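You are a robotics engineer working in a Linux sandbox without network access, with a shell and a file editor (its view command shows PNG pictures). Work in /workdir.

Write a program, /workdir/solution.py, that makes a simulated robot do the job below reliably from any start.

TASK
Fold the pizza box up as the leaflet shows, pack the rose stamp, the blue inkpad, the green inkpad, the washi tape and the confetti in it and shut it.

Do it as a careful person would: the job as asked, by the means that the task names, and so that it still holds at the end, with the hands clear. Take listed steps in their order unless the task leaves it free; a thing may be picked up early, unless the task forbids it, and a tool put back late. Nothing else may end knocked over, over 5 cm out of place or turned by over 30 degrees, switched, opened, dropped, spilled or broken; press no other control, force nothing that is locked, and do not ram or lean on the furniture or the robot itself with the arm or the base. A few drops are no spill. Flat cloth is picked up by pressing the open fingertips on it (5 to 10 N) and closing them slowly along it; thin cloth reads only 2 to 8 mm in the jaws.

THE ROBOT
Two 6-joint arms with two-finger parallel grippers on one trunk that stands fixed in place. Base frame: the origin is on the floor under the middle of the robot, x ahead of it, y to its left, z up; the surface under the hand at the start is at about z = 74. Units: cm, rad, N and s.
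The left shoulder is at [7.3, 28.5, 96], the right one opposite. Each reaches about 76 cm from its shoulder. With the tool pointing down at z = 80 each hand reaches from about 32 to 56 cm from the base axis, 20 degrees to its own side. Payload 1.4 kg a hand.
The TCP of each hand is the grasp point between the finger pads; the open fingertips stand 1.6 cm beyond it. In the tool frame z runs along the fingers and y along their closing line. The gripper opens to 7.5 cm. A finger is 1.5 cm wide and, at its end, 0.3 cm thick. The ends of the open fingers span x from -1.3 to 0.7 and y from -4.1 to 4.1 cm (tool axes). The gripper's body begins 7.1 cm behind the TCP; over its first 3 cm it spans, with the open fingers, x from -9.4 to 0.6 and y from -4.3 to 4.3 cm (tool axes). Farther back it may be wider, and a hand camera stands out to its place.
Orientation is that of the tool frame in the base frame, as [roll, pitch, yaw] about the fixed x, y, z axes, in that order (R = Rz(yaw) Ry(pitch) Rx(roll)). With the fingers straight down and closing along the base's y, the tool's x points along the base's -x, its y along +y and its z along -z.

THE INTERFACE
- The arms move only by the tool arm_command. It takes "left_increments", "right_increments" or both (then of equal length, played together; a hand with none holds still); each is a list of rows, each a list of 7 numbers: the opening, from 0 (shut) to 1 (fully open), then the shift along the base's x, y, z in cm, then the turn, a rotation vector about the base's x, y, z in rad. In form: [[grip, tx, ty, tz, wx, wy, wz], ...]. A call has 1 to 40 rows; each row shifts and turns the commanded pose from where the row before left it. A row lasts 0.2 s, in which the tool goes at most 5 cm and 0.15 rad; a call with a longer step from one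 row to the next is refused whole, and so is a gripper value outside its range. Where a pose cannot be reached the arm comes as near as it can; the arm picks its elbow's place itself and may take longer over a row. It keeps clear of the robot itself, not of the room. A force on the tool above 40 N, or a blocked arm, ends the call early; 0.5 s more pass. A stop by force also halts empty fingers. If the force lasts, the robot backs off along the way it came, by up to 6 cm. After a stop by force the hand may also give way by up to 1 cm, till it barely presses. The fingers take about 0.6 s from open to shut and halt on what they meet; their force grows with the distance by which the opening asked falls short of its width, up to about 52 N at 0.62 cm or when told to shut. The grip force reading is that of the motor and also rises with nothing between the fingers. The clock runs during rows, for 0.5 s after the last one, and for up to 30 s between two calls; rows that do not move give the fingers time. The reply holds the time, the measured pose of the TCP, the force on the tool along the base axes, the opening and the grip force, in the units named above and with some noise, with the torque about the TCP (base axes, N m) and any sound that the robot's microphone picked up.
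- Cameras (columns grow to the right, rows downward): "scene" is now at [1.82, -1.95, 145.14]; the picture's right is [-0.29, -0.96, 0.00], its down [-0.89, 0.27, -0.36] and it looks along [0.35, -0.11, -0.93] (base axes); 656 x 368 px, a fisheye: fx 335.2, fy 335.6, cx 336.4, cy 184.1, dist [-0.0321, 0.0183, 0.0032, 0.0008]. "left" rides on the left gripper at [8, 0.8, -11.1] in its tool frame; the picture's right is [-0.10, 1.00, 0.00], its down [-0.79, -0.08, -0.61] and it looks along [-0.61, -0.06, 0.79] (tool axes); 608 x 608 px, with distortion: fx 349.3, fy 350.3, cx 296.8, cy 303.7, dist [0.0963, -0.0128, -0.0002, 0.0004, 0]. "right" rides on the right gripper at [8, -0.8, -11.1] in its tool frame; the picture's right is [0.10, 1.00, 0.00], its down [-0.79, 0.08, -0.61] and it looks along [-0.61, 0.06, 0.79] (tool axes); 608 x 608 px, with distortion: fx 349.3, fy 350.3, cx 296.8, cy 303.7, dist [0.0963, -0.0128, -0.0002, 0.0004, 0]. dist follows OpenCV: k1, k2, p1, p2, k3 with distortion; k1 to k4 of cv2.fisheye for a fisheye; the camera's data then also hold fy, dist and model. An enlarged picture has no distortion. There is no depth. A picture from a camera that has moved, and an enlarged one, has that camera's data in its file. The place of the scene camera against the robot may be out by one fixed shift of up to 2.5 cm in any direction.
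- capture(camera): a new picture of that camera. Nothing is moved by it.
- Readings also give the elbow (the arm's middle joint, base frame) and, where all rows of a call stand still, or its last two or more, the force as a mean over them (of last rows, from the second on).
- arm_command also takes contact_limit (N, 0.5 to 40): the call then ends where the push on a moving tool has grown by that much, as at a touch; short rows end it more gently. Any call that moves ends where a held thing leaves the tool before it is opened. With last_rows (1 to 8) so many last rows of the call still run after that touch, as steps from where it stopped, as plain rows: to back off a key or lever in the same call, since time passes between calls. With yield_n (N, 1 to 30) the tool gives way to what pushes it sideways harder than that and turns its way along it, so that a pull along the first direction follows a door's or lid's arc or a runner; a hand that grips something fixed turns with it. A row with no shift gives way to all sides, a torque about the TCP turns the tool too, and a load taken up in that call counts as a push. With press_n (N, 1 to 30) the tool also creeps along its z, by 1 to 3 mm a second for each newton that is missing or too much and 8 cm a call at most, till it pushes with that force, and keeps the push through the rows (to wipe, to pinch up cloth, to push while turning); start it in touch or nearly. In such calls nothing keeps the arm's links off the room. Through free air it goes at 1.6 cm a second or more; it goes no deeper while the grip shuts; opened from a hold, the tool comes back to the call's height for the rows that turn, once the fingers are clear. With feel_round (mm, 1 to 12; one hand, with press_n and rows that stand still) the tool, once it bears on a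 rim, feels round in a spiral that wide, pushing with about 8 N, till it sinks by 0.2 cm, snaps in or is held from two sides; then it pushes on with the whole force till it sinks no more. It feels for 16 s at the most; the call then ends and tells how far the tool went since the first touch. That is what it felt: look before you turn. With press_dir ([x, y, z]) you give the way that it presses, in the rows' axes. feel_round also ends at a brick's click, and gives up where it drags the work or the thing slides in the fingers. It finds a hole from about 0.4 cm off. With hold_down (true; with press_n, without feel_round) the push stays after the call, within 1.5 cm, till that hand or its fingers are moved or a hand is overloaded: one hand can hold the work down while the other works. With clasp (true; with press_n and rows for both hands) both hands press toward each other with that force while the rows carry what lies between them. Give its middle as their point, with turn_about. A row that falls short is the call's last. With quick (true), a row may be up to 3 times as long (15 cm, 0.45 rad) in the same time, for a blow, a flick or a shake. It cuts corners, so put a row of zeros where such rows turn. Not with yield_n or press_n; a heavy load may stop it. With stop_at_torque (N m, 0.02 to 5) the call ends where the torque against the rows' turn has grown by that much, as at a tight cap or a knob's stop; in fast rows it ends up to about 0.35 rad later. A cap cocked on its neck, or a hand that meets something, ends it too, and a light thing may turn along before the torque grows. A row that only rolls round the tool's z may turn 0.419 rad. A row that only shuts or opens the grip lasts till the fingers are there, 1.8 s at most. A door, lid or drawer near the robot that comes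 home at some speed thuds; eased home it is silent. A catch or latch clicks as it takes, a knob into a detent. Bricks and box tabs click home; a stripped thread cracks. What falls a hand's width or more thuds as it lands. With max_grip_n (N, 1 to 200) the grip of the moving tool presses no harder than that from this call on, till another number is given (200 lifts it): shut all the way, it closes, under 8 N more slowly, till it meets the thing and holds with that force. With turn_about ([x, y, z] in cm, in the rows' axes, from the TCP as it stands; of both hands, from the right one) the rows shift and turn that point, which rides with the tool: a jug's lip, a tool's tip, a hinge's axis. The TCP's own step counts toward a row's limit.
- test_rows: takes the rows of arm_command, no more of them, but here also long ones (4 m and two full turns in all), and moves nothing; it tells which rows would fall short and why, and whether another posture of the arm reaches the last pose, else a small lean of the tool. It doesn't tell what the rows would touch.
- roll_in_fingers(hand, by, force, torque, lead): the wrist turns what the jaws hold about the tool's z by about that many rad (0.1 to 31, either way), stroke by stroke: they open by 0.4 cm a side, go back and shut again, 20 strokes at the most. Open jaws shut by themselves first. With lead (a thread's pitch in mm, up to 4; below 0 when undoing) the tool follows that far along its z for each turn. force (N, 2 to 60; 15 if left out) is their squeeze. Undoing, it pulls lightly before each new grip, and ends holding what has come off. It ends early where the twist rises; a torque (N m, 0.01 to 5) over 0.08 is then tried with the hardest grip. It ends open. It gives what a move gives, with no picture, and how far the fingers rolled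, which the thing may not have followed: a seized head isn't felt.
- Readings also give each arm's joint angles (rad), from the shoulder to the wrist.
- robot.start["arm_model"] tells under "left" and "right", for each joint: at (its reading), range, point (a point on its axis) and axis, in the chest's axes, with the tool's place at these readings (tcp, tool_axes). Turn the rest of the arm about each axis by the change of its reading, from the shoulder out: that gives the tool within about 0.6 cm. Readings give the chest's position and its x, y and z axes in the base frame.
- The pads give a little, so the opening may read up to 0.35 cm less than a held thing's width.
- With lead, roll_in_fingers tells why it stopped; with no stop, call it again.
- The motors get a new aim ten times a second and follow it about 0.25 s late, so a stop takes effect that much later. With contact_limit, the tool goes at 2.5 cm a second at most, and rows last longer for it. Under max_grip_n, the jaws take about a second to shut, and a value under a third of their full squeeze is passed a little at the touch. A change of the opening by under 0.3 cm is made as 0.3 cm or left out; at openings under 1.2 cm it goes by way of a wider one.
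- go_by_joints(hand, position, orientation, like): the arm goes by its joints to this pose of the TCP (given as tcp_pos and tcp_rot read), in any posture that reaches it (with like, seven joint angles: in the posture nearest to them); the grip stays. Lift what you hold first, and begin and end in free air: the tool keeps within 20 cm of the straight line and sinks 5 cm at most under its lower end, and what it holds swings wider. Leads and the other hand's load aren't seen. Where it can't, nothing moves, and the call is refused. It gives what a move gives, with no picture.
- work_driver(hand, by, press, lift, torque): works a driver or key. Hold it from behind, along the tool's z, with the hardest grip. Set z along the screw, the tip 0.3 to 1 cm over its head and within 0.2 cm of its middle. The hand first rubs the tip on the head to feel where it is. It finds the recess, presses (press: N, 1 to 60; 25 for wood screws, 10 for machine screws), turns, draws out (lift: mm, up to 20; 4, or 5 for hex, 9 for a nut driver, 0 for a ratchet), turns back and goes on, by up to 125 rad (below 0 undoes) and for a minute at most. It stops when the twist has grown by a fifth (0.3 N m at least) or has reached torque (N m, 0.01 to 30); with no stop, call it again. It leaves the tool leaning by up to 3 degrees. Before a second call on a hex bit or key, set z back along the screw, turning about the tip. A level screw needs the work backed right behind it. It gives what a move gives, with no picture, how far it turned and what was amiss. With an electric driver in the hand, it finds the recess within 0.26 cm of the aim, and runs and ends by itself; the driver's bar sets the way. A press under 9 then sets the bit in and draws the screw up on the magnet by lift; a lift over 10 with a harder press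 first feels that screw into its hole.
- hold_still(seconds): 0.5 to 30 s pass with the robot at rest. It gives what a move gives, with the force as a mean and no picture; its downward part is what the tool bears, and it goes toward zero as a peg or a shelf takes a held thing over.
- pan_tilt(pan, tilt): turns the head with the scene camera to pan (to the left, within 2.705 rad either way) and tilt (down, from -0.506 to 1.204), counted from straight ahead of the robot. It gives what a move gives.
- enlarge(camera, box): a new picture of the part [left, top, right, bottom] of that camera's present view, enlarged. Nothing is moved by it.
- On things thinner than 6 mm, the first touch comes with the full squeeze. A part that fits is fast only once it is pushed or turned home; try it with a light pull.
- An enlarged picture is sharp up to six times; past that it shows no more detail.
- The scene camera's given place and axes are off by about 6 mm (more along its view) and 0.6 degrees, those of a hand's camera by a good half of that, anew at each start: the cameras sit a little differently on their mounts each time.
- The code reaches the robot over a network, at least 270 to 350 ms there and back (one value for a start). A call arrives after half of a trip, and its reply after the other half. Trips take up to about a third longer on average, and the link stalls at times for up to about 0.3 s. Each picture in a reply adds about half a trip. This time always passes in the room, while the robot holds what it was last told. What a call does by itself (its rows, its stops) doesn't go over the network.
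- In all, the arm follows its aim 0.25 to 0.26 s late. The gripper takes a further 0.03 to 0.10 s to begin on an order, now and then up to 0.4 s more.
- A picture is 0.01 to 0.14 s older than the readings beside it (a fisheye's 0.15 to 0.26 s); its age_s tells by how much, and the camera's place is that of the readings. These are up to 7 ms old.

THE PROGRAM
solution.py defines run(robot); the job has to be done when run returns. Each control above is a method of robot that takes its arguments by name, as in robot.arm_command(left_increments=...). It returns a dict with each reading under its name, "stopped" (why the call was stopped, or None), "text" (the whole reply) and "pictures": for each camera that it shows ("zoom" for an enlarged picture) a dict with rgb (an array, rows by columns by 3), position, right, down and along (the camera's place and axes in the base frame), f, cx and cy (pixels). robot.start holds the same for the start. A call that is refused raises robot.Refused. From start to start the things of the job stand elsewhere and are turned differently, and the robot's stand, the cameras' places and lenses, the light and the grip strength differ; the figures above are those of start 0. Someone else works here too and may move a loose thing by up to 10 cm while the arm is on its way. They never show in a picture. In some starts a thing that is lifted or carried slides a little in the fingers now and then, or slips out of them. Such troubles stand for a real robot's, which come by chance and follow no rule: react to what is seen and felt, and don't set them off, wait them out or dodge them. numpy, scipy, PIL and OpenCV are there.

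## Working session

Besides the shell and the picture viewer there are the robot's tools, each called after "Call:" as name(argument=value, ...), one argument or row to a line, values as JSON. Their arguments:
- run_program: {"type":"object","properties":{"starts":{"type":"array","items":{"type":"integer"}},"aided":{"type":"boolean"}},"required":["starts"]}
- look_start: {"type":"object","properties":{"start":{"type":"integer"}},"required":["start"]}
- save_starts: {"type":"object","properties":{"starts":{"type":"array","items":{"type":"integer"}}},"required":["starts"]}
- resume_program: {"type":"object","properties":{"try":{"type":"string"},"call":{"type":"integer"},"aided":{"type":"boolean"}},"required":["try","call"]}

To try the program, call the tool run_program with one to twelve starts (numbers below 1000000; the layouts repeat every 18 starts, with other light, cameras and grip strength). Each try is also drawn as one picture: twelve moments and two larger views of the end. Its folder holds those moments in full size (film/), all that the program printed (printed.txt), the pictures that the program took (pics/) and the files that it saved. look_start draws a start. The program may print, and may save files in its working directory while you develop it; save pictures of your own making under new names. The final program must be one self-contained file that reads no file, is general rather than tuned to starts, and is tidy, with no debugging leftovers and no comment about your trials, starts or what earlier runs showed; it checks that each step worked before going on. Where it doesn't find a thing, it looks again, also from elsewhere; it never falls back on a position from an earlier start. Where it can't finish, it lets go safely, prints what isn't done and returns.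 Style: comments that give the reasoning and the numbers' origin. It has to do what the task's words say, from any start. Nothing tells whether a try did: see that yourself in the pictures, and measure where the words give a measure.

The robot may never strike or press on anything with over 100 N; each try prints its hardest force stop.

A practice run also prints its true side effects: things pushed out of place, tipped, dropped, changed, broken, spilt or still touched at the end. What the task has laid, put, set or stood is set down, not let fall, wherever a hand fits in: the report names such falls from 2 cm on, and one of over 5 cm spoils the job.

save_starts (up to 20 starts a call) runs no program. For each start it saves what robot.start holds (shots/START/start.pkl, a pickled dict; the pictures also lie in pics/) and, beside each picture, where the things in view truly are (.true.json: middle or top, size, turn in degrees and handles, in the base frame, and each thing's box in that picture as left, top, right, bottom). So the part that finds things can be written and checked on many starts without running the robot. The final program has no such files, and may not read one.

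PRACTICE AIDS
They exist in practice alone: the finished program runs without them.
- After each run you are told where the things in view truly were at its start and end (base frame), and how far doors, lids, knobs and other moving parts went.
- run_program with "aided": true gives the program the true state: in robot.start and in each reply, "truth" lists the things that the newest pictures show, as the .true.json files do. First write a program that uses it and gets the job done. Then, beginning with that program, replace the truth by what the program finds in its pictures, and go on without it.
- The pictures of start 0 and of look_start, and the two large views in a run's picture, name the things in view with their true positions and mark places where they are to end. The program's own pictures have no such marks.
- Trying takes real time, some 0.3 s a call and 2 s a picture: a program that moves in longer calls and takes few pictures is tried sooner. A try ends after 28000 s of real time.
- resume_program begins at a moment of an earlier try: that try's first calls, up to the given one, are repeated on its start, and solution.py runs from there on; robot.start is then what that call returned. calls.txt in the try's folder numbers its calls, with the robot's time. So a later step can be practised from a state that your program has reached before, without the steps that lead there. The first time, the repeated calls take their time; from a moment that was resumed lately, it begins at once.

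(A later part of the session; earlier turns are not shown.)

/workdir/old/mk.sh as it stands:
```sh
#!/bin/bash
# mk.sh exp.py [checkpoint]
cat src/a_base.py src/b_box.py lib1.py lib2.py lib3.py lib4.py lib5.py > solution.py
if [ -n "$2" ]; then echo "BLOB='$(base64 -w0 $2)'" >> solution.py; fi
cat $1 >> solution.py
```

View /workdir/runs/086_start1/film.png

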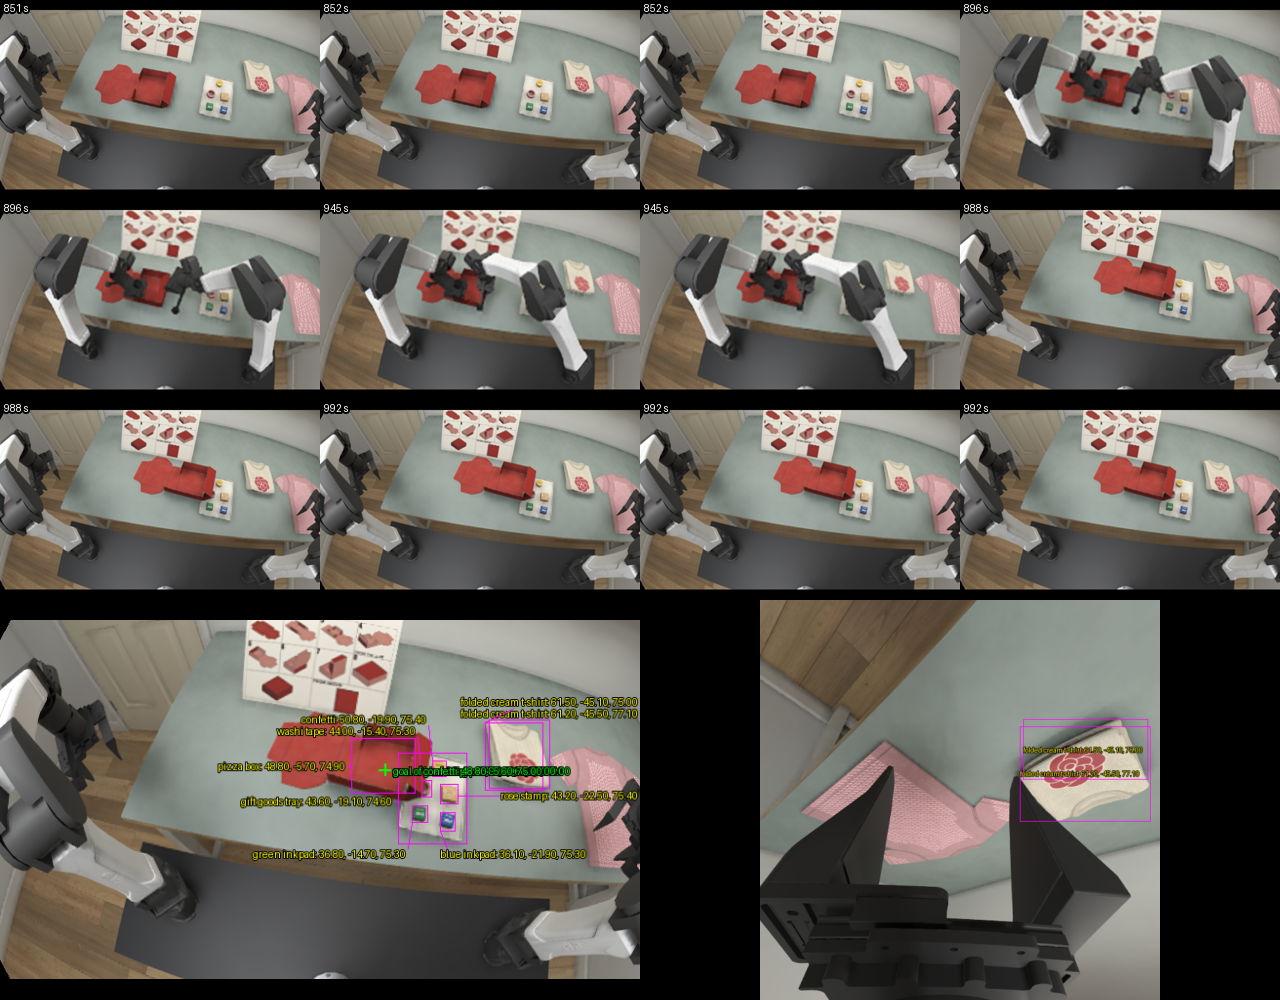

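```bash
cd /workdir && sed -n '/===== fold_sides/,/===== fold_ears/p' runs/084_start14/log.txt | cut -c1-260 | head -32; grep -B6 -A3 "missed the ear" runs/084_start14/log.txt | cut -c1-200
```

```text
48/26 ===== fold_sides | sideR=-0 sideL=-0 [32.3 19.2 -8] z74.1
48/26 angle sideR 0.05 | sideR=-0 sideL=-0 [32.3 19.2 -8] z74.1
48/26 style sideR [1 0 0 40] 0.38 | sideR=-0 sideL=-0 [32.3 19.2 -8] z74.1
58/30 touch [-0.19 0.23 0.06] | sideR=-0 sideL=-0 [32.3 19.2 -8] z74.1
66/32 lift 6.4 [[1 -0.1] [-5.4 -0.31]] 40 0 | sideR=0 sideL=-0 [32.8 19.1 -8] z74.1
68/33 lifted 5.28 | sideR=7 sideL=-0 [32.9 19.1 -8] z74.1
74/37 angle sideR 6.91 | sideR=7 sideL=-0 [32.9 19.1 -8] z74.1
74/37 style sideR [1 0 0 40] 0.4 | sideR=7 sideL=-0 [32.9 19.1 -8] z74.1
82/41 touch [-0.37 0.19 0.04] | sideR=7 sideL=-0 [32.9 19.1 -8] z74.1
91/43 lift 6.17 [[0.84 -0.13] [-5.32 -0.34]] 40 0 | sideR=7 sideL=-0 [33.3 19.1 -8] z74.1
93/44 lifted 5.12 | sideR=10 sideL=0 [32.9 19.2 -8] z74.1
99/48 angle sideR 10.32 | sideR=10 sideL=0 [33 19.2 -8] z74.1
99/48 style sideR [1 0 0 40] 0.4 | sideR=10 sideL=0 [33 19.2 -8] z74.1
108/52 touch [-0.39 0.16 -0.01] | sideR=10 sideL=0 [33 19.2 -8] z74.1
116/54 lift 6.17 [[0.92 -0.1] [-5.24 -0.32]] 40 0 | sideR=10 sideL=0 [33.3 19.1 -8] z74.1
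  STOP in move:960 < lift:1348 < crease:1452 < fold_sides:2243 rows 7 tip [42.6 18.81 75.82] z [0.48 -0.07 -0.88] F [0.4, 0.1, -0.3] q [0.24 0.42 2.43 -0.26 1.61 1.65] call 55 []
trying again: stopped in row 7 (left hand): the force on the tool passed its limit at 40 N (the readings are from after the stop); the commanded pose is now the measured one
124/59 angle sideR 15.26 | sideR=10 sideL=0 [32.9 19.3 -8] z74.1
124/59 style sideR [1 0 0 40] 0.4 | sideR=10 sideL=0 [32.9 19.3 -8] z74.1
132/63 touch [-0.7 0.26 0.06] | sideR=16 sideL=0 [32.9 19.3 -8] z74.1
140/65 lift 5.64 [[0.58 -0.2] [-5.06 -0.43]] 40 0 | sideR=16 sideL=0 [33.2 19.2 -8] z74.1
143/66 lifted 4.62 | sideR=55 sideL=0 [32.5 19.5 -8] z74.1
149/70 angle sideR 19.59 | sideR=55 sideL=0 [32.5 19.4 -8] z74.1
149/70 settle [31.93 20.33 -0.12] 261.65 [37.5 22 -0.04] 5.65 | sideR=55 sideL=0 [32.5 19.4 -8] z74.1
149/70 style sideR [1 0 0 -20 -20] 0.15 | sideR=55 sideL=0 [32.5 19.4 -8] z74.1
160/74 pinch 0.17 -20 [-20] 0 | sideR=67 sideL=0 [31.7 19.7 -9] z74.3
169/79 settle [35.35 22.22 -0.07] 11.88 [37.5 22 -0.04] 5.65 | sideR=67 sideL=1 [36 21.2 -5] z74.1
169/79 style sideR [1 0 0 -20 -20] 0.13 | sideR=67 sideL=1 [36 21.2 -5] z74.1
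178/83 pinch 0.17 -20 [-20] 0 | sideR=66 sideL=1 [35.4 21.4 -6] z74.4
186/88 style sideR [1 0 0 -20 38] 0.12 | sideR=66 sideL=1 [36.2 21.4 -5] z74.1
196/92 pinch 0.17 -20 [38] 0 | sideR=67 sideL=1 [35.5 21.5 -6] z74.3
199/93 bent | sideR=126 sideL=1 [35.9 21.5 -5] z74.3
514/233 pin [[6 -16.5] -90 41 -90] 0.16 | earFR=0 earBR=87 earBL=88 earFL=0 [39.6 20.5 1] z74.1
526/237 touch [-0.23 -0.35 -0.11] | earFR=0 earBR=87 earBL=88 earFL=0 [39.6 20.5 1] z74.1
544/243 rolled | earFR=0 earBR=87 earBL=88 earFL=167 [39.5 20.5 1] z74.3
561/250 ear earFR 1 12 0.3 | earFR=0 earBR=87 earBL=88 earFL=167 [39.5 20.6 1] z74.1
561/250 pin [[-6 -16.5] -125 33 90] 0.16 | earFR=0 earBR=87 earBL=88 earFL=167 [39.5 20.6 1] z74.1
574/254 touch [-0.37 -0.62 -0.06] | earFR=0 earBR=87 earBL=88 earFL=88 [39.7 20.7 1] z74.1
trying again: the jaws missed the ear
597/265 ear earFR 1 0 0.11 | earFR=0 earBR=87 earBL=88 earFL=88 [39.7 20.7 1] z74.1
597/265 pin [[-6 -16.5] -125 33 90] 0.16 | earFR=0 earBR=87 earBL=88 earFL=88 [39.7 20.7 1] z74.1
610/269 touch [-0.38 -0.55 -0.01] | earFR=1 earBR=87 earBL=88 earFL=88 [39.8 20.9 1] z74.1
```

```bash
cd /workdir && for s in 14 0; do echo "# $s"; sed -n '/===== fold_back/,/===== pack/p' runs/084_start$s/log.txt | grep -E "angle|settle|trying|nip|raise|lid up" | sed 's/ | .*\(\[[^]]*\]\) z.*/ \1/' | cut -c1-110 | paste - - | column -t -s$'\t'; done
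```

```text
# 14
# 0bash: column: command not found
bash: column: command not found
```

```bash
cd /workdir; ls; wc -l src/*.py; cat mk.sh rs.sh sm.sh; cat x5.py; cat devlib.py
```

```text
ck0.pkl
dev0.py
devlib.py
fake.py
lib.py
mk.sh
mont.py
old
pics
rs.sh
runs
shots
sm.sh
solution.py
src
start0
t1.py
t10.py
t11.py
t12.py
t13.py
t14.py
t15.py
t16.py
t17.py
t2.py
t3.py
t4.py
t5.py
t6.py
t7.py
t8.py
t9.py
w
x1.py
x2.py
x3.py
x4.py
x5.py
x6.py
   179 src/a_base.py
   122 src/b_box.py
   270 src/c_vision.py
   217 src/d_belief.py
   240 src/e_arms.py
   126 src/f_eyes.py
    72 src/g_section.py
   276 src/h_crease.py
   265 src/i_tray.py
   226 src/j_lid.py
   267 src/k_goods.py
    58 src/l_run.py
  2318 total
#!/bin/bash
# mk.sh [dev files...]
cat src/*.py > solution.py
if [ -n "$1" ]; then cat devlib.py "$@" >> solution.py; fi
#!/bin/bash
# rs.sh devfile run call
echo "RUN,CALL='$2',$3" > w/args.py; ./mk.sh w/args.py $1; python -c "import ast;ast.parse(open('solution.py').read())"; date
#!/bin/bash
# summary of troubles in a run folder
for d in "$@"; do echo "## $d"; grep -E "=====|trying again|STOP|ROUTE|not done|folded, packed|Error|while letting|lid is|False" $d/log.txt | sed 's/ | .*\(\[[^]]*\]\) z/ \1 z/' | cut -c1-${W:-170}; done
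_real_run=run
_Job=Job
@guarded
def run(robot):
    global Job
    j=devjob(robot,_Job); Job=lambda rb: j
    st=j.see_through
    def see_through(step):
        FOCUS.clear(); FOCUS.update({'fold_sides':{'sideL','sideR'},'fold_ears':{'earBL','earBR','earFL','earFR'},'fold_front':{'front','top','inner'},'fold_back':{'back','lid','flap','wingL','wingR'},'shut':{'back','lid','flap'}}.get(step.__name__,()))
        j.note('=====',step.__name__); return st(step)
    j.see_through=see_through
    rd=j.read
    def read(r):
        rd(r)
        if r['time']>2800: raise RuntimeError('too long')
    j.read=read
    _real_run(robot); j.note('END'); snap(j,'end')
import pickle,time,sys,glob
np.set_printoptions(precision=2,suppress=True,linewidth=200)
TN={'left side':'sideL','right side':'sideR','left front ear':'earFL','right front ear':'earFR','left back ear':'earBL','right back ear':'earBR','front wall':'front','wall top':'top','inner wall':'inner','back wall':'back','lid':'lid','lid flap':'flap','left lid wing':'wingL','right lid wing':'wingR'}
def truth(r): return {t['name'].replace('pizza box ',''):t for t in r.get('truth',[])}
def tangles(r): return {TN[n]:t['now'] for n,t in truth(r).items() if n in TN}
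def tplace(r):
    b=truth(r).get('pizza box'); return None if b is None else np.array([*b['centre'][:2],np.radians(b['yaw'])])
def overlay(view,shape,edges=True):
    im=np.ascontiguousarray(view.rgb[:,:,::-1]).copy(); im[view.hidden>0]//=2
    e=Edges(view)
    if edges: im[e.place[:,1].astype(int),e.place[:,0].astype(int)]=(255,120,0)
    panel,point,across,along,contrast=expected_edges(shape,view)
    for q,c in zip(view.project(point),contrast): cv2.circle(im,tuple((q*16).astype(int).tolist()),26,(0,255,0) if c==1 else (0,255,255) if c>0 else (255,255,255),-1,cv2.LINE_AA,4)
    return im
def sheet(ims,cols=3,size=608,out='w/m.png'):
    ims=[cv2.resize(i,None,fx=size/max(i.shape[:2]),fy=size/max(i.shape[:2]),interpolation=cv2.INTER_AREA) for i in ims]
    H=max(i.shape[0] for i in ims);W=max(i.shape[1] for i in ims); cols=min(cols,len(ims)); M=np.zeros((-(-len(ims)//cols)*H,cols*W,3),np.uint8)
    for k,i in enumerate(ims): M[k//cols*H:k//cols*H+i.shape[0],k%cols*W:k%cols*W+i.shape[1]]=i
    cv2.imwrite(out,M)
def label(im,t): cv2.putText(im,t,(4,im.shape[0]-8),0,.6,(0,255,255),2); return im
def _f(x):
    if isinstance(x,(float,np.floating)): return f'{x:.2f}'.rstrip('0').rstrip('.')
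    if isinstance(x,(np.ndarray,list,tuple)): return '['+' '.join(_f(y) for y in x)+']'
    return str(x)
LAST={}
def _note(s,*what):
    T=tangles(s.reply); LAST.update(T); p=tplace(s.reply)
    print(f"{s.reply['time']:.0f}/{NCALL[0]}",' '.join(_f(w) for w in what),'|',' '.join(f'{k}={a:.0f}' for k,a in LAST.items() if k in FOCUS),'' if p is None else _f(np.round(p*[1,1,57.3],1))+' z'+_f(float(truth(s.reply)['pizza box']['centre'][2])))
FOCUS=set()
Creaser.note=_note
_pic=Eyes.picture
def _picture(s,camera):
    rb=s.robot; cap=rb.capture
    class W:
        def capture(_,**k):
            r=cap(**k); s.reply=dict(s.reply,truth=r.get('truth',[])); return r
    s.robot=W()
    try: return _pic(s,camera)
    finally: s.robot=rb
Eyes.picture=_picture
_cu=Eyes.close_up
def _close_up(s,pts):
    rb=s.robot
    class W:
        def enlarge(_,**k):
            r=rb.enlarge(**k); s.reply=dict(s.reply,truth=r.get('truth',[])); return r
    s.robot=W()
    try: return _cu(s,pts)
    finally: s.robot=rb
Eyes.close_up=_close_up
_see=Belief.see; SEES=[]
def _bsee(b,view,camera,post,*a):
    prior=(b.x.copy(),b.P.copy(),b.angles.copy(),b.doubt.copy(),dict(b.last_posture)); raw=(view.p.copy(),view.R.copy())
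    ok=_see(b,view,camera,post,*a); j=JOB[0]; T=tangles(j.reply); p=tplace(j.reply)
    err={k:round(b.angle(k)-a) for k,a in T.items() if abs(b.angle(k)-a)>5}
    n=len(SEES); SEES.append(1)
    if not ok or err or VERBOSE: print(f'   see#{n} {camera} {ok} {_f(np.round([*b.fit,b.score]))}',err or '', '' if p is None else _f(np.round((b.place-p)*[1,1,57.3],1)))
    cv2.imwrite(f'see{n:03d}.jpg',label(overlay(view,b.shape()),f'{n} {camera} {ok}'),[cv2.IMWRITE_JPEG_QUALITY,80])
    pickle.dump(dict(prior=prior,raw=raw,view={k:v for k,v in view.__dict__.items() if k not in('rgb','hidden')},png=cv2.imencode('.png',view.rgb)[1],camera=camera,post={h:tuple(q) for h,q in post.items()},angles=T,place=p),open(f'see{n:03d}.pkl','wb'))
    return ok
_play=Arms.play
def _dplay(s,tracks,*a,**k):
    try: return _play(s,tracks,*a,**k)
    except Trouble as t:
        import inspect as I
        h=list(tracks)[0]
        print('  STOP in',' < '.join(f'{f.function}:{f.lineno}' for f in I.stack()[1:5]),'rows',len(tracks[h]),'tip',_f(s.pose(h).tip),'z',_f(s.pose(h).R[:,2]),'F',s.reply[h+'_contact_force'],'q',_f(s.posture[h].q),'call',NCALL[0],[l[:200] for l in s.reply['text'].splitlines() if 'reach' in l])
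        raise
Arms.play=_dplay
NCALL=[0]
class Counted:
    def __init__(s,rb): s.rb=rb; s.start=rb.start; s.Refused=rb.Refused
    def __getattr__(s,n):
        f=getattr(s.rb,n)
        def g(**k): NCALL[0]+=1; return f(**k)
        return g
JOB=[]; VERBOSE=False
_print=print
def devjob(robot,cls):
    global print
    log=open('log.txt','w',buffering=1)
    def print(*a): _print(*a,file=log)
    Belief.see=_bsee; j=cls(Counted(robot)); JOB.append(j)
    pickle.dump({k:v for k,v in robot.start.items() if k!='pictures'},open('start.pkl','wb')); return j
_inspect=Eyes.inspect
def _dinspect(s,*a):
    _inspect(s,*a); b=s.belief
    pickle.dump(dict(belief=(b.x,b.P,b.angles,b.doubt,b.last_posture),arms=(s.bias,s.aim,s.sent,s.slip,s.gap),heard=s.heard,fixed=b.fixed,extra={k:getattr(s,k) for k in getattr(s,'KEEP',())}),open(f'ck{NCALL[0]}.pkl','wb'))
Eyes.inspect=_dinspect
def resumed(robot,cls,run,call,see=None):
    robot.start={**pickle.load(open(f'/workdir/runs/{run}/start.pkl','rb')),**robot.start}
    j=devjob(robot,cls); b=j.belief; NCALL[0]=call; j.fingers_seen=dict.fromkeys(HANDS,3)
    if see is None:
        d=pickle.load(open(f'/workdir/runs/{run}/ck{call}.pkl','rb')); b.x,b.P,b.angles,b.doubt,b.last_posture=d['belief']; j.bias,j.aim,j.sent,j.slip,j.gap=d['arms']; j.heard=d['heard']; b.fixed=d.get('fixed',b.fixed)
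        for k,v in d['extra'].items(): setattr(j,k,v)
    else: b.x,b.P,b.angles,b.doubt,b.last_posture=pickle.load(open(f'/workdir/runs/{run}/see{see:03d}.pkl','rb'))['prior']
    j.table=Table(j.overview(),b.shape()); j.clutter=j.table.points; j.inspect(); return j
def guarded(f):
    def run(robot):
        import traceback
        try: f(robot)
        except Exception: print(traceback.format_exc())
    return run
def snap(j,name,cam='scene'):
    v=j.close_up(j.belief.shape().points()) if cam=='scene' else j.picture(cam)
    cv2.imwrite(f'snap_{name}.jpg',label(np.ascontiguousarray(v.rgb[:,:,::-1]),name))
```

```bash
cd /workdir; cat src/a_base.py src/b_box.py src/d_belief.py
```

```text
import math
import re
from collections import namedtuple
from functools import lru_cache

import cv2
import numpy as np
from scipy import ndimage
from scipy.spatial import ConvexHull, cKDTree
from scipy.spatial.transform import Rotation

UP = np.array([0.0, 0.0, 1.0])
HANDS = ("left", "right")
TABLE = 74.0
TRAY_FLOOR, TRAY_RIM, GOODS_TOP = 0.4, 1.2, 2.4  # heights over the table
OPEN = 7.5  # the jaws' full opening
TIP = 1.6  # from the TCP to the fingers' ends


class Trouble(Exception):
    """A step did not go as planned; the caller backs off, looks and tries again."""


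class Lost(Trouble):
    """The box is not where it was believed to be."""


class GiveUp(Exception):
    """A step has used up its tries."""


# ---------------------------------------------------------------- geometry

def unit(v):
    v = np.asarray(v, float)
    return v / np.maximum(np.linalg.norm(v, axis=-1, keepdims=True), 1e-12)


def cross(a, b):
    return np.array([a[1] * b[2] - a[2] * b[1], a[2] * b[0] - a[0] * b[2], a[0] * b[1] - a[1] * b[0]])


def dots(a, b):
    return (a * b).sum(-1)


def sin(degrees):
    return math.sin(math.radians(degrees))


def cos(degrees):
    return math.cos(math.radians(degrees))


def turn(vector):
    """Rotation matrix of a rotation vector."""
    return cv2.Rodrigues(np.asarray(vector, float))[0]


def turn_of(matrix):
    """Rotation vector of a rotation matrix."""
    return Rotation.from_matrix(matrix).as_rotvec()


def angle_about(axis, a, b):
    """The angle (rad) about an axis that takes direction a to direction b."""
    return math.atan2(axis @ cross(a, b), a @ b - (axis @ a) * (axis @ b))


def axes(z, x):
    """Tool axes with the fingers along z and the camera side as near to x as can be."""
    z = unit(z)
    x = unit(np.asarray(x, float) - z * np.dot(x, z))
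    return np.column_stack([x, cross(z, x), z])


def corners(xs, ys, zs):
    return np.array([(x, y, z) for x in xs for y in ys for z in zs], float)


def hand_parts(gap):
    """Convex parts of a hand in tool axes, from the fingers' ends: two fingers, housing, wrist, camera.

    The sizes are those of the robot's description; the fingers' taper (2.6 cm thick and 7.5 cm
    deep at their root, straight on the camera's side) is as the hand cameras show it."""
    parts = [np.vstack([corners((-0.7, 0.5), (s * gap / 2, s * (gap / 2 + 0.3)), (0,)),
                        corners((-6.8, 0.7), (s * gap / 2, s * (gap / 2 + 2.6)), (-7.9,))]) for s in (-1, 1)]
    half = max(4.6, gap / 2 + 2.6)
    return parts + [corners((-9.4, 1.0), (-half, half), (-7.9, -12.0)), corners((-8.0, -0.5), (-3.5, 3.5), (-12.0, -23.0)),
                    corners((1.0, 10.5), (-2.2, 2.2), (-11.5, -15.5))]


@lru_cache(maxsize=None)
def hand_faces(gap):
    return [ConvexHull(part).equations for part in hand_parts(gap)]


def clearance(tip, R, gap, points):
    """About how far a hand is from the nearest of these points; negative if one is inside it."""
    local = (points - tip) @ R
    return min((local @ faces[:, :3].T + faces[:, 3]).max(1).min() for faces in hand_faces(round(gap * 2) / 2))


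def hand_points(tip, R, gap):
    """Points on a hand's parts: their corners and the thirds between them."""
    return tip + np.vstack([((2 * part[:, None] + part) / 3).reshape(-1, 3) for part in hand_parts(gap)]) @ R.T


class Chain:
    """Kinematics of one arm, from robot.start["arm_model"], for the point between the fingers' ends."""

    # Link masses (kg) of a light arm of this size; they only shape the sag that Belief learns.
    MASS = np.array([0.15, 1.24, 0.85, 0.46, 0.35, 0.55])

    def __init__(self, start, hand):
        model = start["arm_model"][hand]
        used = [i for i, (low, high) in enumerate(model["range"]) if high > low]
        chest, chest_axes = np.array(start["chest position"], float), np.array(start["chest axes"], float)
        self.at = np.array(model["at"])[used]
        self.low, self.high = np.array(model["range"])[used].T
        self.points = np.array(model["point"])[used] @ chest_axes + chest
        self.dirs = unit(np.array(model["axis"])[used] @ chest_axes)
        u, _, vt = np.linalg.svd((np.array(model["tool_axes"]) @ chest_axes).T)
        self.tool = u @ vt
        self.tip = np.array(model["tcp"]) @ chest_axes + chest + TIP * self.tool[:, 2]
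        p, a = self.points, self.dirs
        self.wrist = p[5] + a[5] * ((p[4] - p[5]) @ a[5])  # where the last two axes meet
        self.upper, self.fore = p[2] - p[1], p[3] - p[2]
        self.bend = angle_about(a[2], self.upper, self.fore)
        self.handed = np.sign(a[4] @ cross(a[3], a[5]))
        self.low[2] = self.at[2] - self.bend + 0.15  # short of the stretched elbow, which is singular

    def forward(self, q):
        """The tip, the tool axes, and each joint's point and axis at the joint angles q."""
        R, t = np.eye(3), np.zeros(3)
        points, dirs = np.empty((6, 3)), np.empty((6, 3))
        for i in range(6):
            points[i], dirs[i] = R @ self.points[i] + t, R @ self.dirs[i]
            step = turn(dirs[i] * (q[i] - self.at[i]))
            R, t = step @ R, step @ (t - points[i]) + points[i]
        return R @ self.tip + t, R @ self.tool, points, dirs

    def inverse(self, tip, R):
        """Joint angles (elbow up) for a pose; they lie beyond the ranges where it can't be reached.

        The wrist lies in the plane of the three pitch joints, which fixes the first joint; the
        tool's axis then fixes the wrist's joints, and the law of cosines the elbow."""
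        p, a = self.points, self.dirs
        change = R @ self.tool.T
        wrist = tip + change @ (self.wrist - self.tip)
        swing = angle_about(a[0], self.wrist - p[0], wrist - p[0])
        back = turn(-swing * a[0])
        wrist, change = p[0] + back @ (wrist - p[0]), back @ change
        roll_axis = change @ a[5]
        pitch = angle_about(a[3], a[4], self.handed * cross(a[3], roll_axis))
        pitched = turn(pitch * a[3])
        yaw = angle_about(a[4], a[5], pitched.T @ roll_axis)
        x = self.tool[:, 0]
        roll = angle_about(a[5], x, turn(-yaw * a[4]) @ pitched.T @ change @ x)
        span = wrist + pitched @ (p[3] - self.wrist) - p[1]
        upper, fore = self.upper @ self.upper, self.fore @ self.fore
        cosine = (span @ span - upper - fore) / (2 * math.sqrt(upper * fore))
        elbow = (math.acos(max(cosine, -1)) if cosine < 1 else 1 - cosine) - self.bend
        shoulder = angle_about(a[1], self.upper + turn(elbow * a[2]) @ self.fore, span)
        q = self.at + [swing, shoulder, elbow, pitch - shoulder - elbow, yaw, roll]
        middle = (self.low + self.high) / 2
        return middle + (q - middle + math.pi) % (2 * math.pi) - math.pi

    def room(self, q):
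        """How far (rad) the nearest joint is from the end of its range; negative beyond it."""
        return float(np.minimum(q - self.low, self.high - q).min())

    def weight(self, q):
        """The torque (N m) of the arm's own weight on each joint."""
        _, R, p, a = self.forward(q)
        middles = np.vstack([p[0], (p[1:5] + p[2:6]) / 2, p[5] + 3 * R[:, 2]])
        return np.array([a[i] @ cross(self.MASS[i:] @ (middles[i:] - p[i]), -0.0981 * UP) for i in range(6)])


# ---------------------------------------------------------------- the blank

# The blank, in its own frame: u across (right side at +u), v from the front wall toward the lid,
# origin under the middle of the bottom. Each panel: parent, a point on its crease, the crease's
# axis (a positive angle folds it up and in) and its outline as it lies flat.
CARD = 0.16
RIM_STEP = 0.5  # between the points by which an outline is compared with a picture


def _both(half):
    return half + [(-u, v) for u, v in reversed(half)]


def _panels():
    panels = {
        "bottom": (None, None, None, _both([(8.13, -7.06), (8.13, 7.06)])),
        "front": ("bottom", (0, -7.06), (-1, 0), _both([(8.2, -12.3), (8.2, -7.06)])),
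        "top": ("front", (0, -12.23), (-1, 0), _both([(7.9, -12.81), (7.9, -12.23)])),
        "inner": ("top", (0, -12.81), (-1, 0), _both(
            [(2.7, -17.9), (2.95, -18.17), (6.05, -18.17), (6.3, -17.9), (7.6, -17.9), (7.88, -12.81)])),
        "back": ("bottom", (0, 7.06), (1, 0), _both([(8.15, 7.06), (8.15, 12.3)])),
        "lid": ("back", (0, 12.2), (1, 0), _both([(7.78, 12.2), (7.78, 25.5)])),
        "flap": ("lid", (0, 25.4), (1, 0), _both([(7.3, 25.4), (6.1, 29.95)])),
    }
    for s, name in ((-1, "L"), (1, "R")):
        def mirrored(points):
            return [(s * u, v) for u, v in points][::s]
        panels["side" + name] = ("bottom", (s * 8.13, 0), (0, -s), mirrored(
            [(8.13, -6.88), (13.3, -6.88), (13.3, 6.88), (8.13, 6.88)]))
        ear = [(8.4, 6.78), (13.15, 6.78), (13.15, 10.75), (12.15, 12.75), (8.4, 12.75)]
        panels["earB" + name] = ("side" + name, (0, 6.78), (1, 0), mirrored(ear))
        panels["earF" + name] = ("side" + name, (0, -6.78), (-1, 0), mirrored([(u, -v) for u, v in ear[::-1]]))
        panels["wing" + name] = ("lid", (s * 7.66, 0), (0, -s), mirrored(
            [(7.66, 12.85), (8.55, 13.0), (9.45, 13.55), (10.35, 14.5), (11.25, 15.85), (12.15, 17.6),
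             (12.15, 23.3), (7.66, 25.0)]))
    return panels


PANELS = _panels()
NAMES = list(PANELS)
INDEX = {name: k for k, name in enumerate(NAMES)}
OUTLINES = [np.array(PANELS[name][3], np.float32) for name in NAMES]


def _carried():
    """CARRIED[k, j]: panel k turns with the crease of panel j."""
    carried = np.zeros((len(NAMES), len(NAMES)))
    for k, name in enumerate(NAMES[1:], 1):
        carried[k] = carried[INDEX[PANELS[name][0]]]
        carried[k, k] = 1
    return carried


def _sides(outline):
    """Each side of an anticlockwise outline: its start, its run and its outward direction."""
    run = np.roll(outline, -1, 0) - outline
    return outline, run, unit(run[:, ::-1] * (1, -1))


def _rim():
    """Points along all outlines: panel, place, outward direction, and whether the edge is a cut one."""
    rim = []
    for k, name in enumerate(NAMES):
        kin = [OUTLINES[INDEX[n]] for n in NAMES if PANELS[n][0] == name or n == PANELS[name][0]]
        for start, run, out in zip(*_sides(OUTLINES[k])):
            count = int(np.linalg.norm(run) / RIM_STEP)
            for point in start + run * (np.arange(count)[:, None] + 0.5) / max(count, 1):
                cut = all(cv2.pointPolygonTest(o, tuple(point + 0.1 * out), False) < 0 for o in kin)
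                rim.append((k, [*point, CARD / 2], [*out, 0.0], cut))
    return [np.array(column) for column in zip(*rim)]


CARRIED = _carried()
HULLS = [_sides(cv2.convexHull(outline)[:, 0]) for outline in OUTLINES]
RIM_PANEL, RIM_POINT, RIM_OUT, RIM_CUT = _rim()
PIVOTS = np.array([[*(PANELS[name][1] or (0, 0)), CARD / 2] for name in NAMES])
CREASES = np.array([[*(PANELS[name][2] or (0, 0)), 0.0] for name in NAMES])


class Shape:
    """The blank at a place (x, y, yaw in rad) with its creases at given angles (degrees, as NAMES).

    R[k] and t[k] take the flat points of panel k to the base frame."""

    def __init__(self, place, angles):
        self.R, self.t = np.empty((len(NAMES), 3, 3)), np.empty((len(NAMES), 3))
        self.R[0], self.t[0] = turn(place[2] * UP), (place[0], place[1], TABLE)
        for k, name in enumerate(NAMES[1:], 1):
            parent = INDEX[PANELS[name][0]]
            fold = turn(math.radians(angles[k]) * CREASES[k])
            self.R[k] = self.R[parent] @ fold
            self.t[k] = self.R[parent] @ (PIVOTS[k] - fold @ PIVOTS[k]) + self.t[parent]

    def outline(self, k):
        return np.c_[OUTLINES[k], np.full(len(OUTLINES[k]), CARD / 2)] @ self.R[k].T + self.t[k]

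    def rim(self):
        """The rim's points, with their outward directions and their panels' normals."""
        R = self.R[RIM_PANEL]
        return (np.einsum("nij,nj->ni", R, RIM_POINT) + self.t[RIM_PANEL],
                np.einsum("nij,nj->ni", R, RIM_OUT), R[:, :, 2])

    def points(self):
        """Points all over the card: the rim, and the rim drawn in toward each panel's middle."""
        rim = self.rim()[0]
        middles = np.array([self.outline(k).mean(0) for k in range(len(NAMES))])[RIM_PANEL]
        return np.vstack([rim[::2], ((rim + middles) / 2)[::4]])

    def hits(self, eye, points):
        """For each line of sight and panel, how far behind the point it meets that panel (inf: nowhere)."""
        rays = points - eye
        length = np.linalg.norm(rays, axis=1)
        behind = np.full((len(points), len(NAMES)), np.inf)
        for k, (start, _, out) in enumerate(HULLS):
            origin, local = (eye - self.t[k]) @ self.R[k], rays @ self.R[k]
            share = (CARD / 2 - origin[2]) / np.where(np.abs(local[:, 2]) < 1e-6, 1e-6, local[:, 2])
            spot = origin[:2] + share[:, None] * local[:, :2]
            inside = (share > 0) & (spot @ out.T <= dots(start, out)).all(1)
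            behind[inside, k] = ((share - 1) * length)[inside]
        return behind


# ---------------------------------------------------------------- what is where

class Belief:
    """The box's place and angles, and the errors of the arms and cameras, as one Kalman filter.

    The readings are degrees off, and differently so in each posture. But a picture of the box
    tells where the hand is against the box, which is what a fold needs. So each joint gets an
    error of five terms (constant, linear, square, sag, and one that holds only near the posture
    of the last picture), and each picture corrects these along with the box."""

    MIDDLE = np.array([0.0, 0.8, 1.3, 0.8, 1.57, 0.0])  # a usual working posture
    SAG = np.radians([0.03, 0.03, 0.03, 0.6, 0.6, 0.6])  # rad a N m
    LOCAL = np.radians([0.25, 0.2, 0.3, 0.4, 0.4, 0.4])
    PLACE, SCENE = np.arange(3), np.arange(3, 9)
    JOINTS = {"left": np.arange(9, 39).reshape(6, 5), "right": np.arange(45, 75).reshape(6, 5)}
    MOUNT = {"left": np.arange(39, 45), "right": np.arange(75, 81)}

    def __init__(self, chains):
        self.chains = chains
        self.x = np.zeros(81)
        spread = np.zeros(81)
        spread[self.SCENE] = [1.5] * 3 + [0.012] * 3  # the stated errors of the cameras
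        for hand in HANDS:
            spread[self.JOINTS[hand]] = np.c_[np.full(6, 0.04), np.full(6, 0.02), np.full(6, 0.005), self.SAG, self.LOCAL]
            spread[self.MOUNT[hand]] = [0.3] * 3 + [0.007] * 3
            self.x[self.JOINTS[hand][:, 3]] = self.SAG
        self.P = np.diag(spread**2)
        self.put_box((40, 15, 0))  # a mere seed; the box is searched for all over the table
        self.last_posture = {hand: self.MIDDLE for hand in HANDS}
        self.angles, self.doubt = np.zeros(len(NAMES)), np.full(len(NAMES), 0.3)
        self.fixed = np.zeros(len(NAMES), bool)
        self.score = 0.0  # of the last fit to a picture

    @property
    def place(self):
        return self.x[self.PLACE]

    def shape(self):
        return Shape(self.place, self.angles)

    def memory(self):
        return [part.copy() for part in (self.x, self.P, self.angles, self.doubt)]

    def recall(self, memory):
        self.x, self.P, self.angles, self.doubt = (part.copy() for part in memory)

    def angle(self, name):
        return self.angles[INDEX[name]]

    def expect(self, name, angle, doubt):
        self.angles[INDEX[name]], self.doubt[INDEX[name]] = angle, doubt

    def fix(self, angles):
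        """These creases are locked at these angles from now on."""
        for name, angle in angles.items():
            self.expect(name, angle, 0.3)
            self.fixed[INDEX[name]] = True

    def relax(self, doubt, folded=3):
        """No loose crease that has been folded so far is known to better than this; they creep."""
        self.doubt = np.where((self.angles > folded) & ~self.fixed, np.maximum(self.doubt, doubt), self.doubt)

    def loosen(self, shift, degrees):
        """The box may have slid and turned by about so much."""
        self.P[self.PLACE, self.PLACE] += np.array([shift, shift, math.radians(degrees)]) ** 2

    def terms(self, hand, q):
        off = q - self.MIDDLE
        near = math.exp(-np.sum((q - self.last_posture[hand]) ** 2 * (4, 4, 2, 0.5, 0.5, 0.1)))
        return np.c_[np.ones(6), off, off**2, self.chains[hand].weight(q), np.full(6, near)]

    def joint_error(self, hand, q):
        return dots(self.terms(hand, q), self.x[self.JOINTS[hand]])

    def arm(self, hand, q):
        """Chain.forward for where the arm truly is when it reads q."""
        return self.chains[hand].forward(q + self.joint_error(hand, q))

    def put_box(self, place):
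        """Forget where the box was; it is now about here."""
        self.x[self.PLACE] = place
        self.P[self.PLACE] = self.P[:, self.PLACE] = 0
        self.loosen(1.5, 4)

    def take_in(self, H, surprise, noise):
        """The Kalman step for a measurement that depends on the state by H."""
        gain = self.P @ H.T @ np.linalg.inv(H @ self.P @ H.T + noise**2 * np.eye(len(H)))
        self.x += gain @ surprise
        self.P -= gain @ H @ self.P

    def arrive(self, hand, q):
        """The arm is in a new posture, so the local part of its error has partly faded."""
        near, local = self.terms(hand, q)[0, 4], self.JOINTS[hand][:, 4]
        self.x[local] *= near
        self.P[local] *= near
        self.P[:, local] *= near
        self.P[local, local] += (1.05 - near**2) * self.LOCAL**2
        self.last_posture[hand] = q

    def touch(self, hand, q, point, height):
        """This point of a hand is known to lie at this height."""
        _, _, points, dirs = self.arm(hand, q)
        self.arrive(hand, q)
        H = np.zeros((1, len(self.x)))
        H[0, self.JOINTS[hand]] = np.cross(dirs, point - points)[:, 2:] * self.terms(hand, q)
        self.take_in(H, [height - point[2]], 0.08)

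    def see_fingers(self, view, hand, posture):
        """Find how a hand's camera truly sits from where the open fingers' ends show. False if they don't."""
        tip, R, _, _ = self.chains[hand].forward(posture.q)
        ends = tip + corners((0.5,), (-posture.gap / 2 - 0.22, posture.gap / 2 + 0.22), (0,)) @ R.T
        mount = self.MOUNT[hand]

        def pixels(error):
            return view.project(view.p + (ends - view.p - R @ error[:3]) @ turn(R @ error[3:]))

        guess = pixels(self.x[mount])
        found = [finger_end(view, pixel) for pixel in guess]
        if any(pixel is None for pixel in found) or np.abs(found - guess).max() > 25:
            return False
        H = np.zeros((4, len(self.x)))
        H[:, mount] = np.column_stack([(pixels(self.x[mount] + 1e-3 * e) - guess).ravel() * 1e3 for e in np.eye(6)])
        self.take_in(H, (found - guess).ravel(), 1.0)
        return True

    def camera(self, view, camera, postures):
        """Put a view's camera where it is believed to be and mark what the robot hides in it.

        Returns a function that places the camera for any state, and the matrix by which errors
        of the state show as a shift and turn of the box in this picture."""
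        middle = np.array([*self.place[:2], TABLE])
        H = np.zeros((6, len(self.x)))
        H[[0, 1, 5], self.PLACE] = 1
        if camera == "scene":
            mount, p0, R0, frame = self.SCENE, view.p, view.R, np.eye(3)

            def put(x):
                view.p, view.R = p0 + x[mount[:3]], turn(x[mount[3:]]) @ R0
        else:
            q, chain, joints, mount = postures[camera].q, self.chains[camera], self.JOINTS[camera], self.MOUNT[camera]
            self.arrive(camera, q)
            terms = self.terms(camera, q)
            tip, frame, points, dirs = chain.forward(q)
            p0, R0 = frame.T @ (view.p - tip), frame.T @ view.R
            H[:, joints] = -np.vstack([np.cross(dirs, middle - points).T, dirs.T])[:, :, None] * terms

            def put(x):
                tip, R, _, _ = chain.forward(q + dots(terms, x[joints]))
                view.p, view.R = tip + R @ (p0 + x[mount[:3]]), R @ turn(x[mount[3:]]) @ R0
        put(self.x)
        H[:3, mount[:3]] = -frame
        H[:, mount[3:]] = -np.vstack([np.cross(frame.T, middle - view.p).T, frame])

        for hand, posture in postures.items():
            tip, R, points, _ = self.arm(hand, posture.q)
            parts = hand_parts(posture.gap)
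            for part in parts[:3] if hand == camera else parts:
                view.hide(tip + part @ R.T, 8)
            if hand != camera:
                ball = corners(*[(-3.2, 3.2)] * 3)
                for a, b in zip(points[1:5], points[2:]):
                    view.hide(np.vstack([a + ball, b + ball]), 4)
        return put, H

    def see(self, view, camera, postures, share=0.55):
        """Fit the box to a picture and take that in; not so, and False, unless this share of its edges is found."""
        put, H = self.camera(view, camera, postures)
        edges = Edges(view)
        S = H @ self.P @ H.T
        spread = self.P @ H.T @ np.linalg.inv(S)  # the likeliest change of state for a shift and turn
        prior = np.diag(np.r_[np.zeros(6), self.doubt**-2])
        prior[:6, :6] = np.linalg.inv(S)

        def overlay(z):
            x = self.x + spread @ z[:6]
            put(x)
            return match_shape(Shape(x[self.PLACE], self.angles + z[6:]), view, edges)

        def settle(z, reaches):
            """Gauss-Newton steps in which edges farther off than the reach (cm) count less and less."""
            for reach in reaches:
                m = overlay(z)
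                # Neighbouring points share their errors, so each counts as if good to 2 mm only.
                w = m.weight / (1 + (m.offset**2 + m.unlike**2) / reach**2) ** 2 / max(0.2, reach) ** 2
                told = m.slopes.T @ (w[:, None] * m.slopes)
                z = z + np.linalg.solve(told + prior, m.slopes.T @ (w * m.offset) - prior @ z)
            m = overlay(z)
            weight, found = shared_weights(m), np.exp(-(m.offset**2 + m.unlike**2) / 0.17**2)
            return weight @ (found - 0.35) - z @ prior @ z / 2, z, told, weight @ found, weight.sum()

        def best_of(fits):
            return max(fits, key=lambda fit: fit[0])

        coarse, fine = (1.5, 1.0, 0.7, 0.5, 0.35), (0.3, 0.2, 0.15, 0.12)
        zero = np.zeros(len(prior))
        best = best_of([settle(zero, coarse + fine), settle(zero, (0.5,) + fine)])
        for k in np.argsort(-self.doubt)[:np.sum(self.doubt > 4.5)]:
            # A crease that may be far from its expected angle is tried at many, 8 degrees apart.
            count = int(2.5 * self.doubt[k] / 8)
            starts = np.tile(best[1], (2 * count + 1, 1))
            starts[:, 6 + k] = 8 * np.arange(-count, count + 1)
            other = best_of([settle(z, (0.5, 0.3)) for z in starts if -6 < self.angles[k] + z[6 + k] < 185])
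            best = best_of([best, settle(other[1], fine)])
        self.score, z, told, found, expected = best
        self.fit = found, expected
        if found < 15 or found < share * expected:
            put(self.x)
            return False
        after = np.linalg.inv(told + prior)
        self.x += spread @ z[:6]
        self.P -= spread @ (S - after[:6, :6]) @ spread.T
        self.angles = self.angles + z[6:]
        self.doubt = np.sqrt(np.diag(after)[6:])
        put(self.x)
        return True
```

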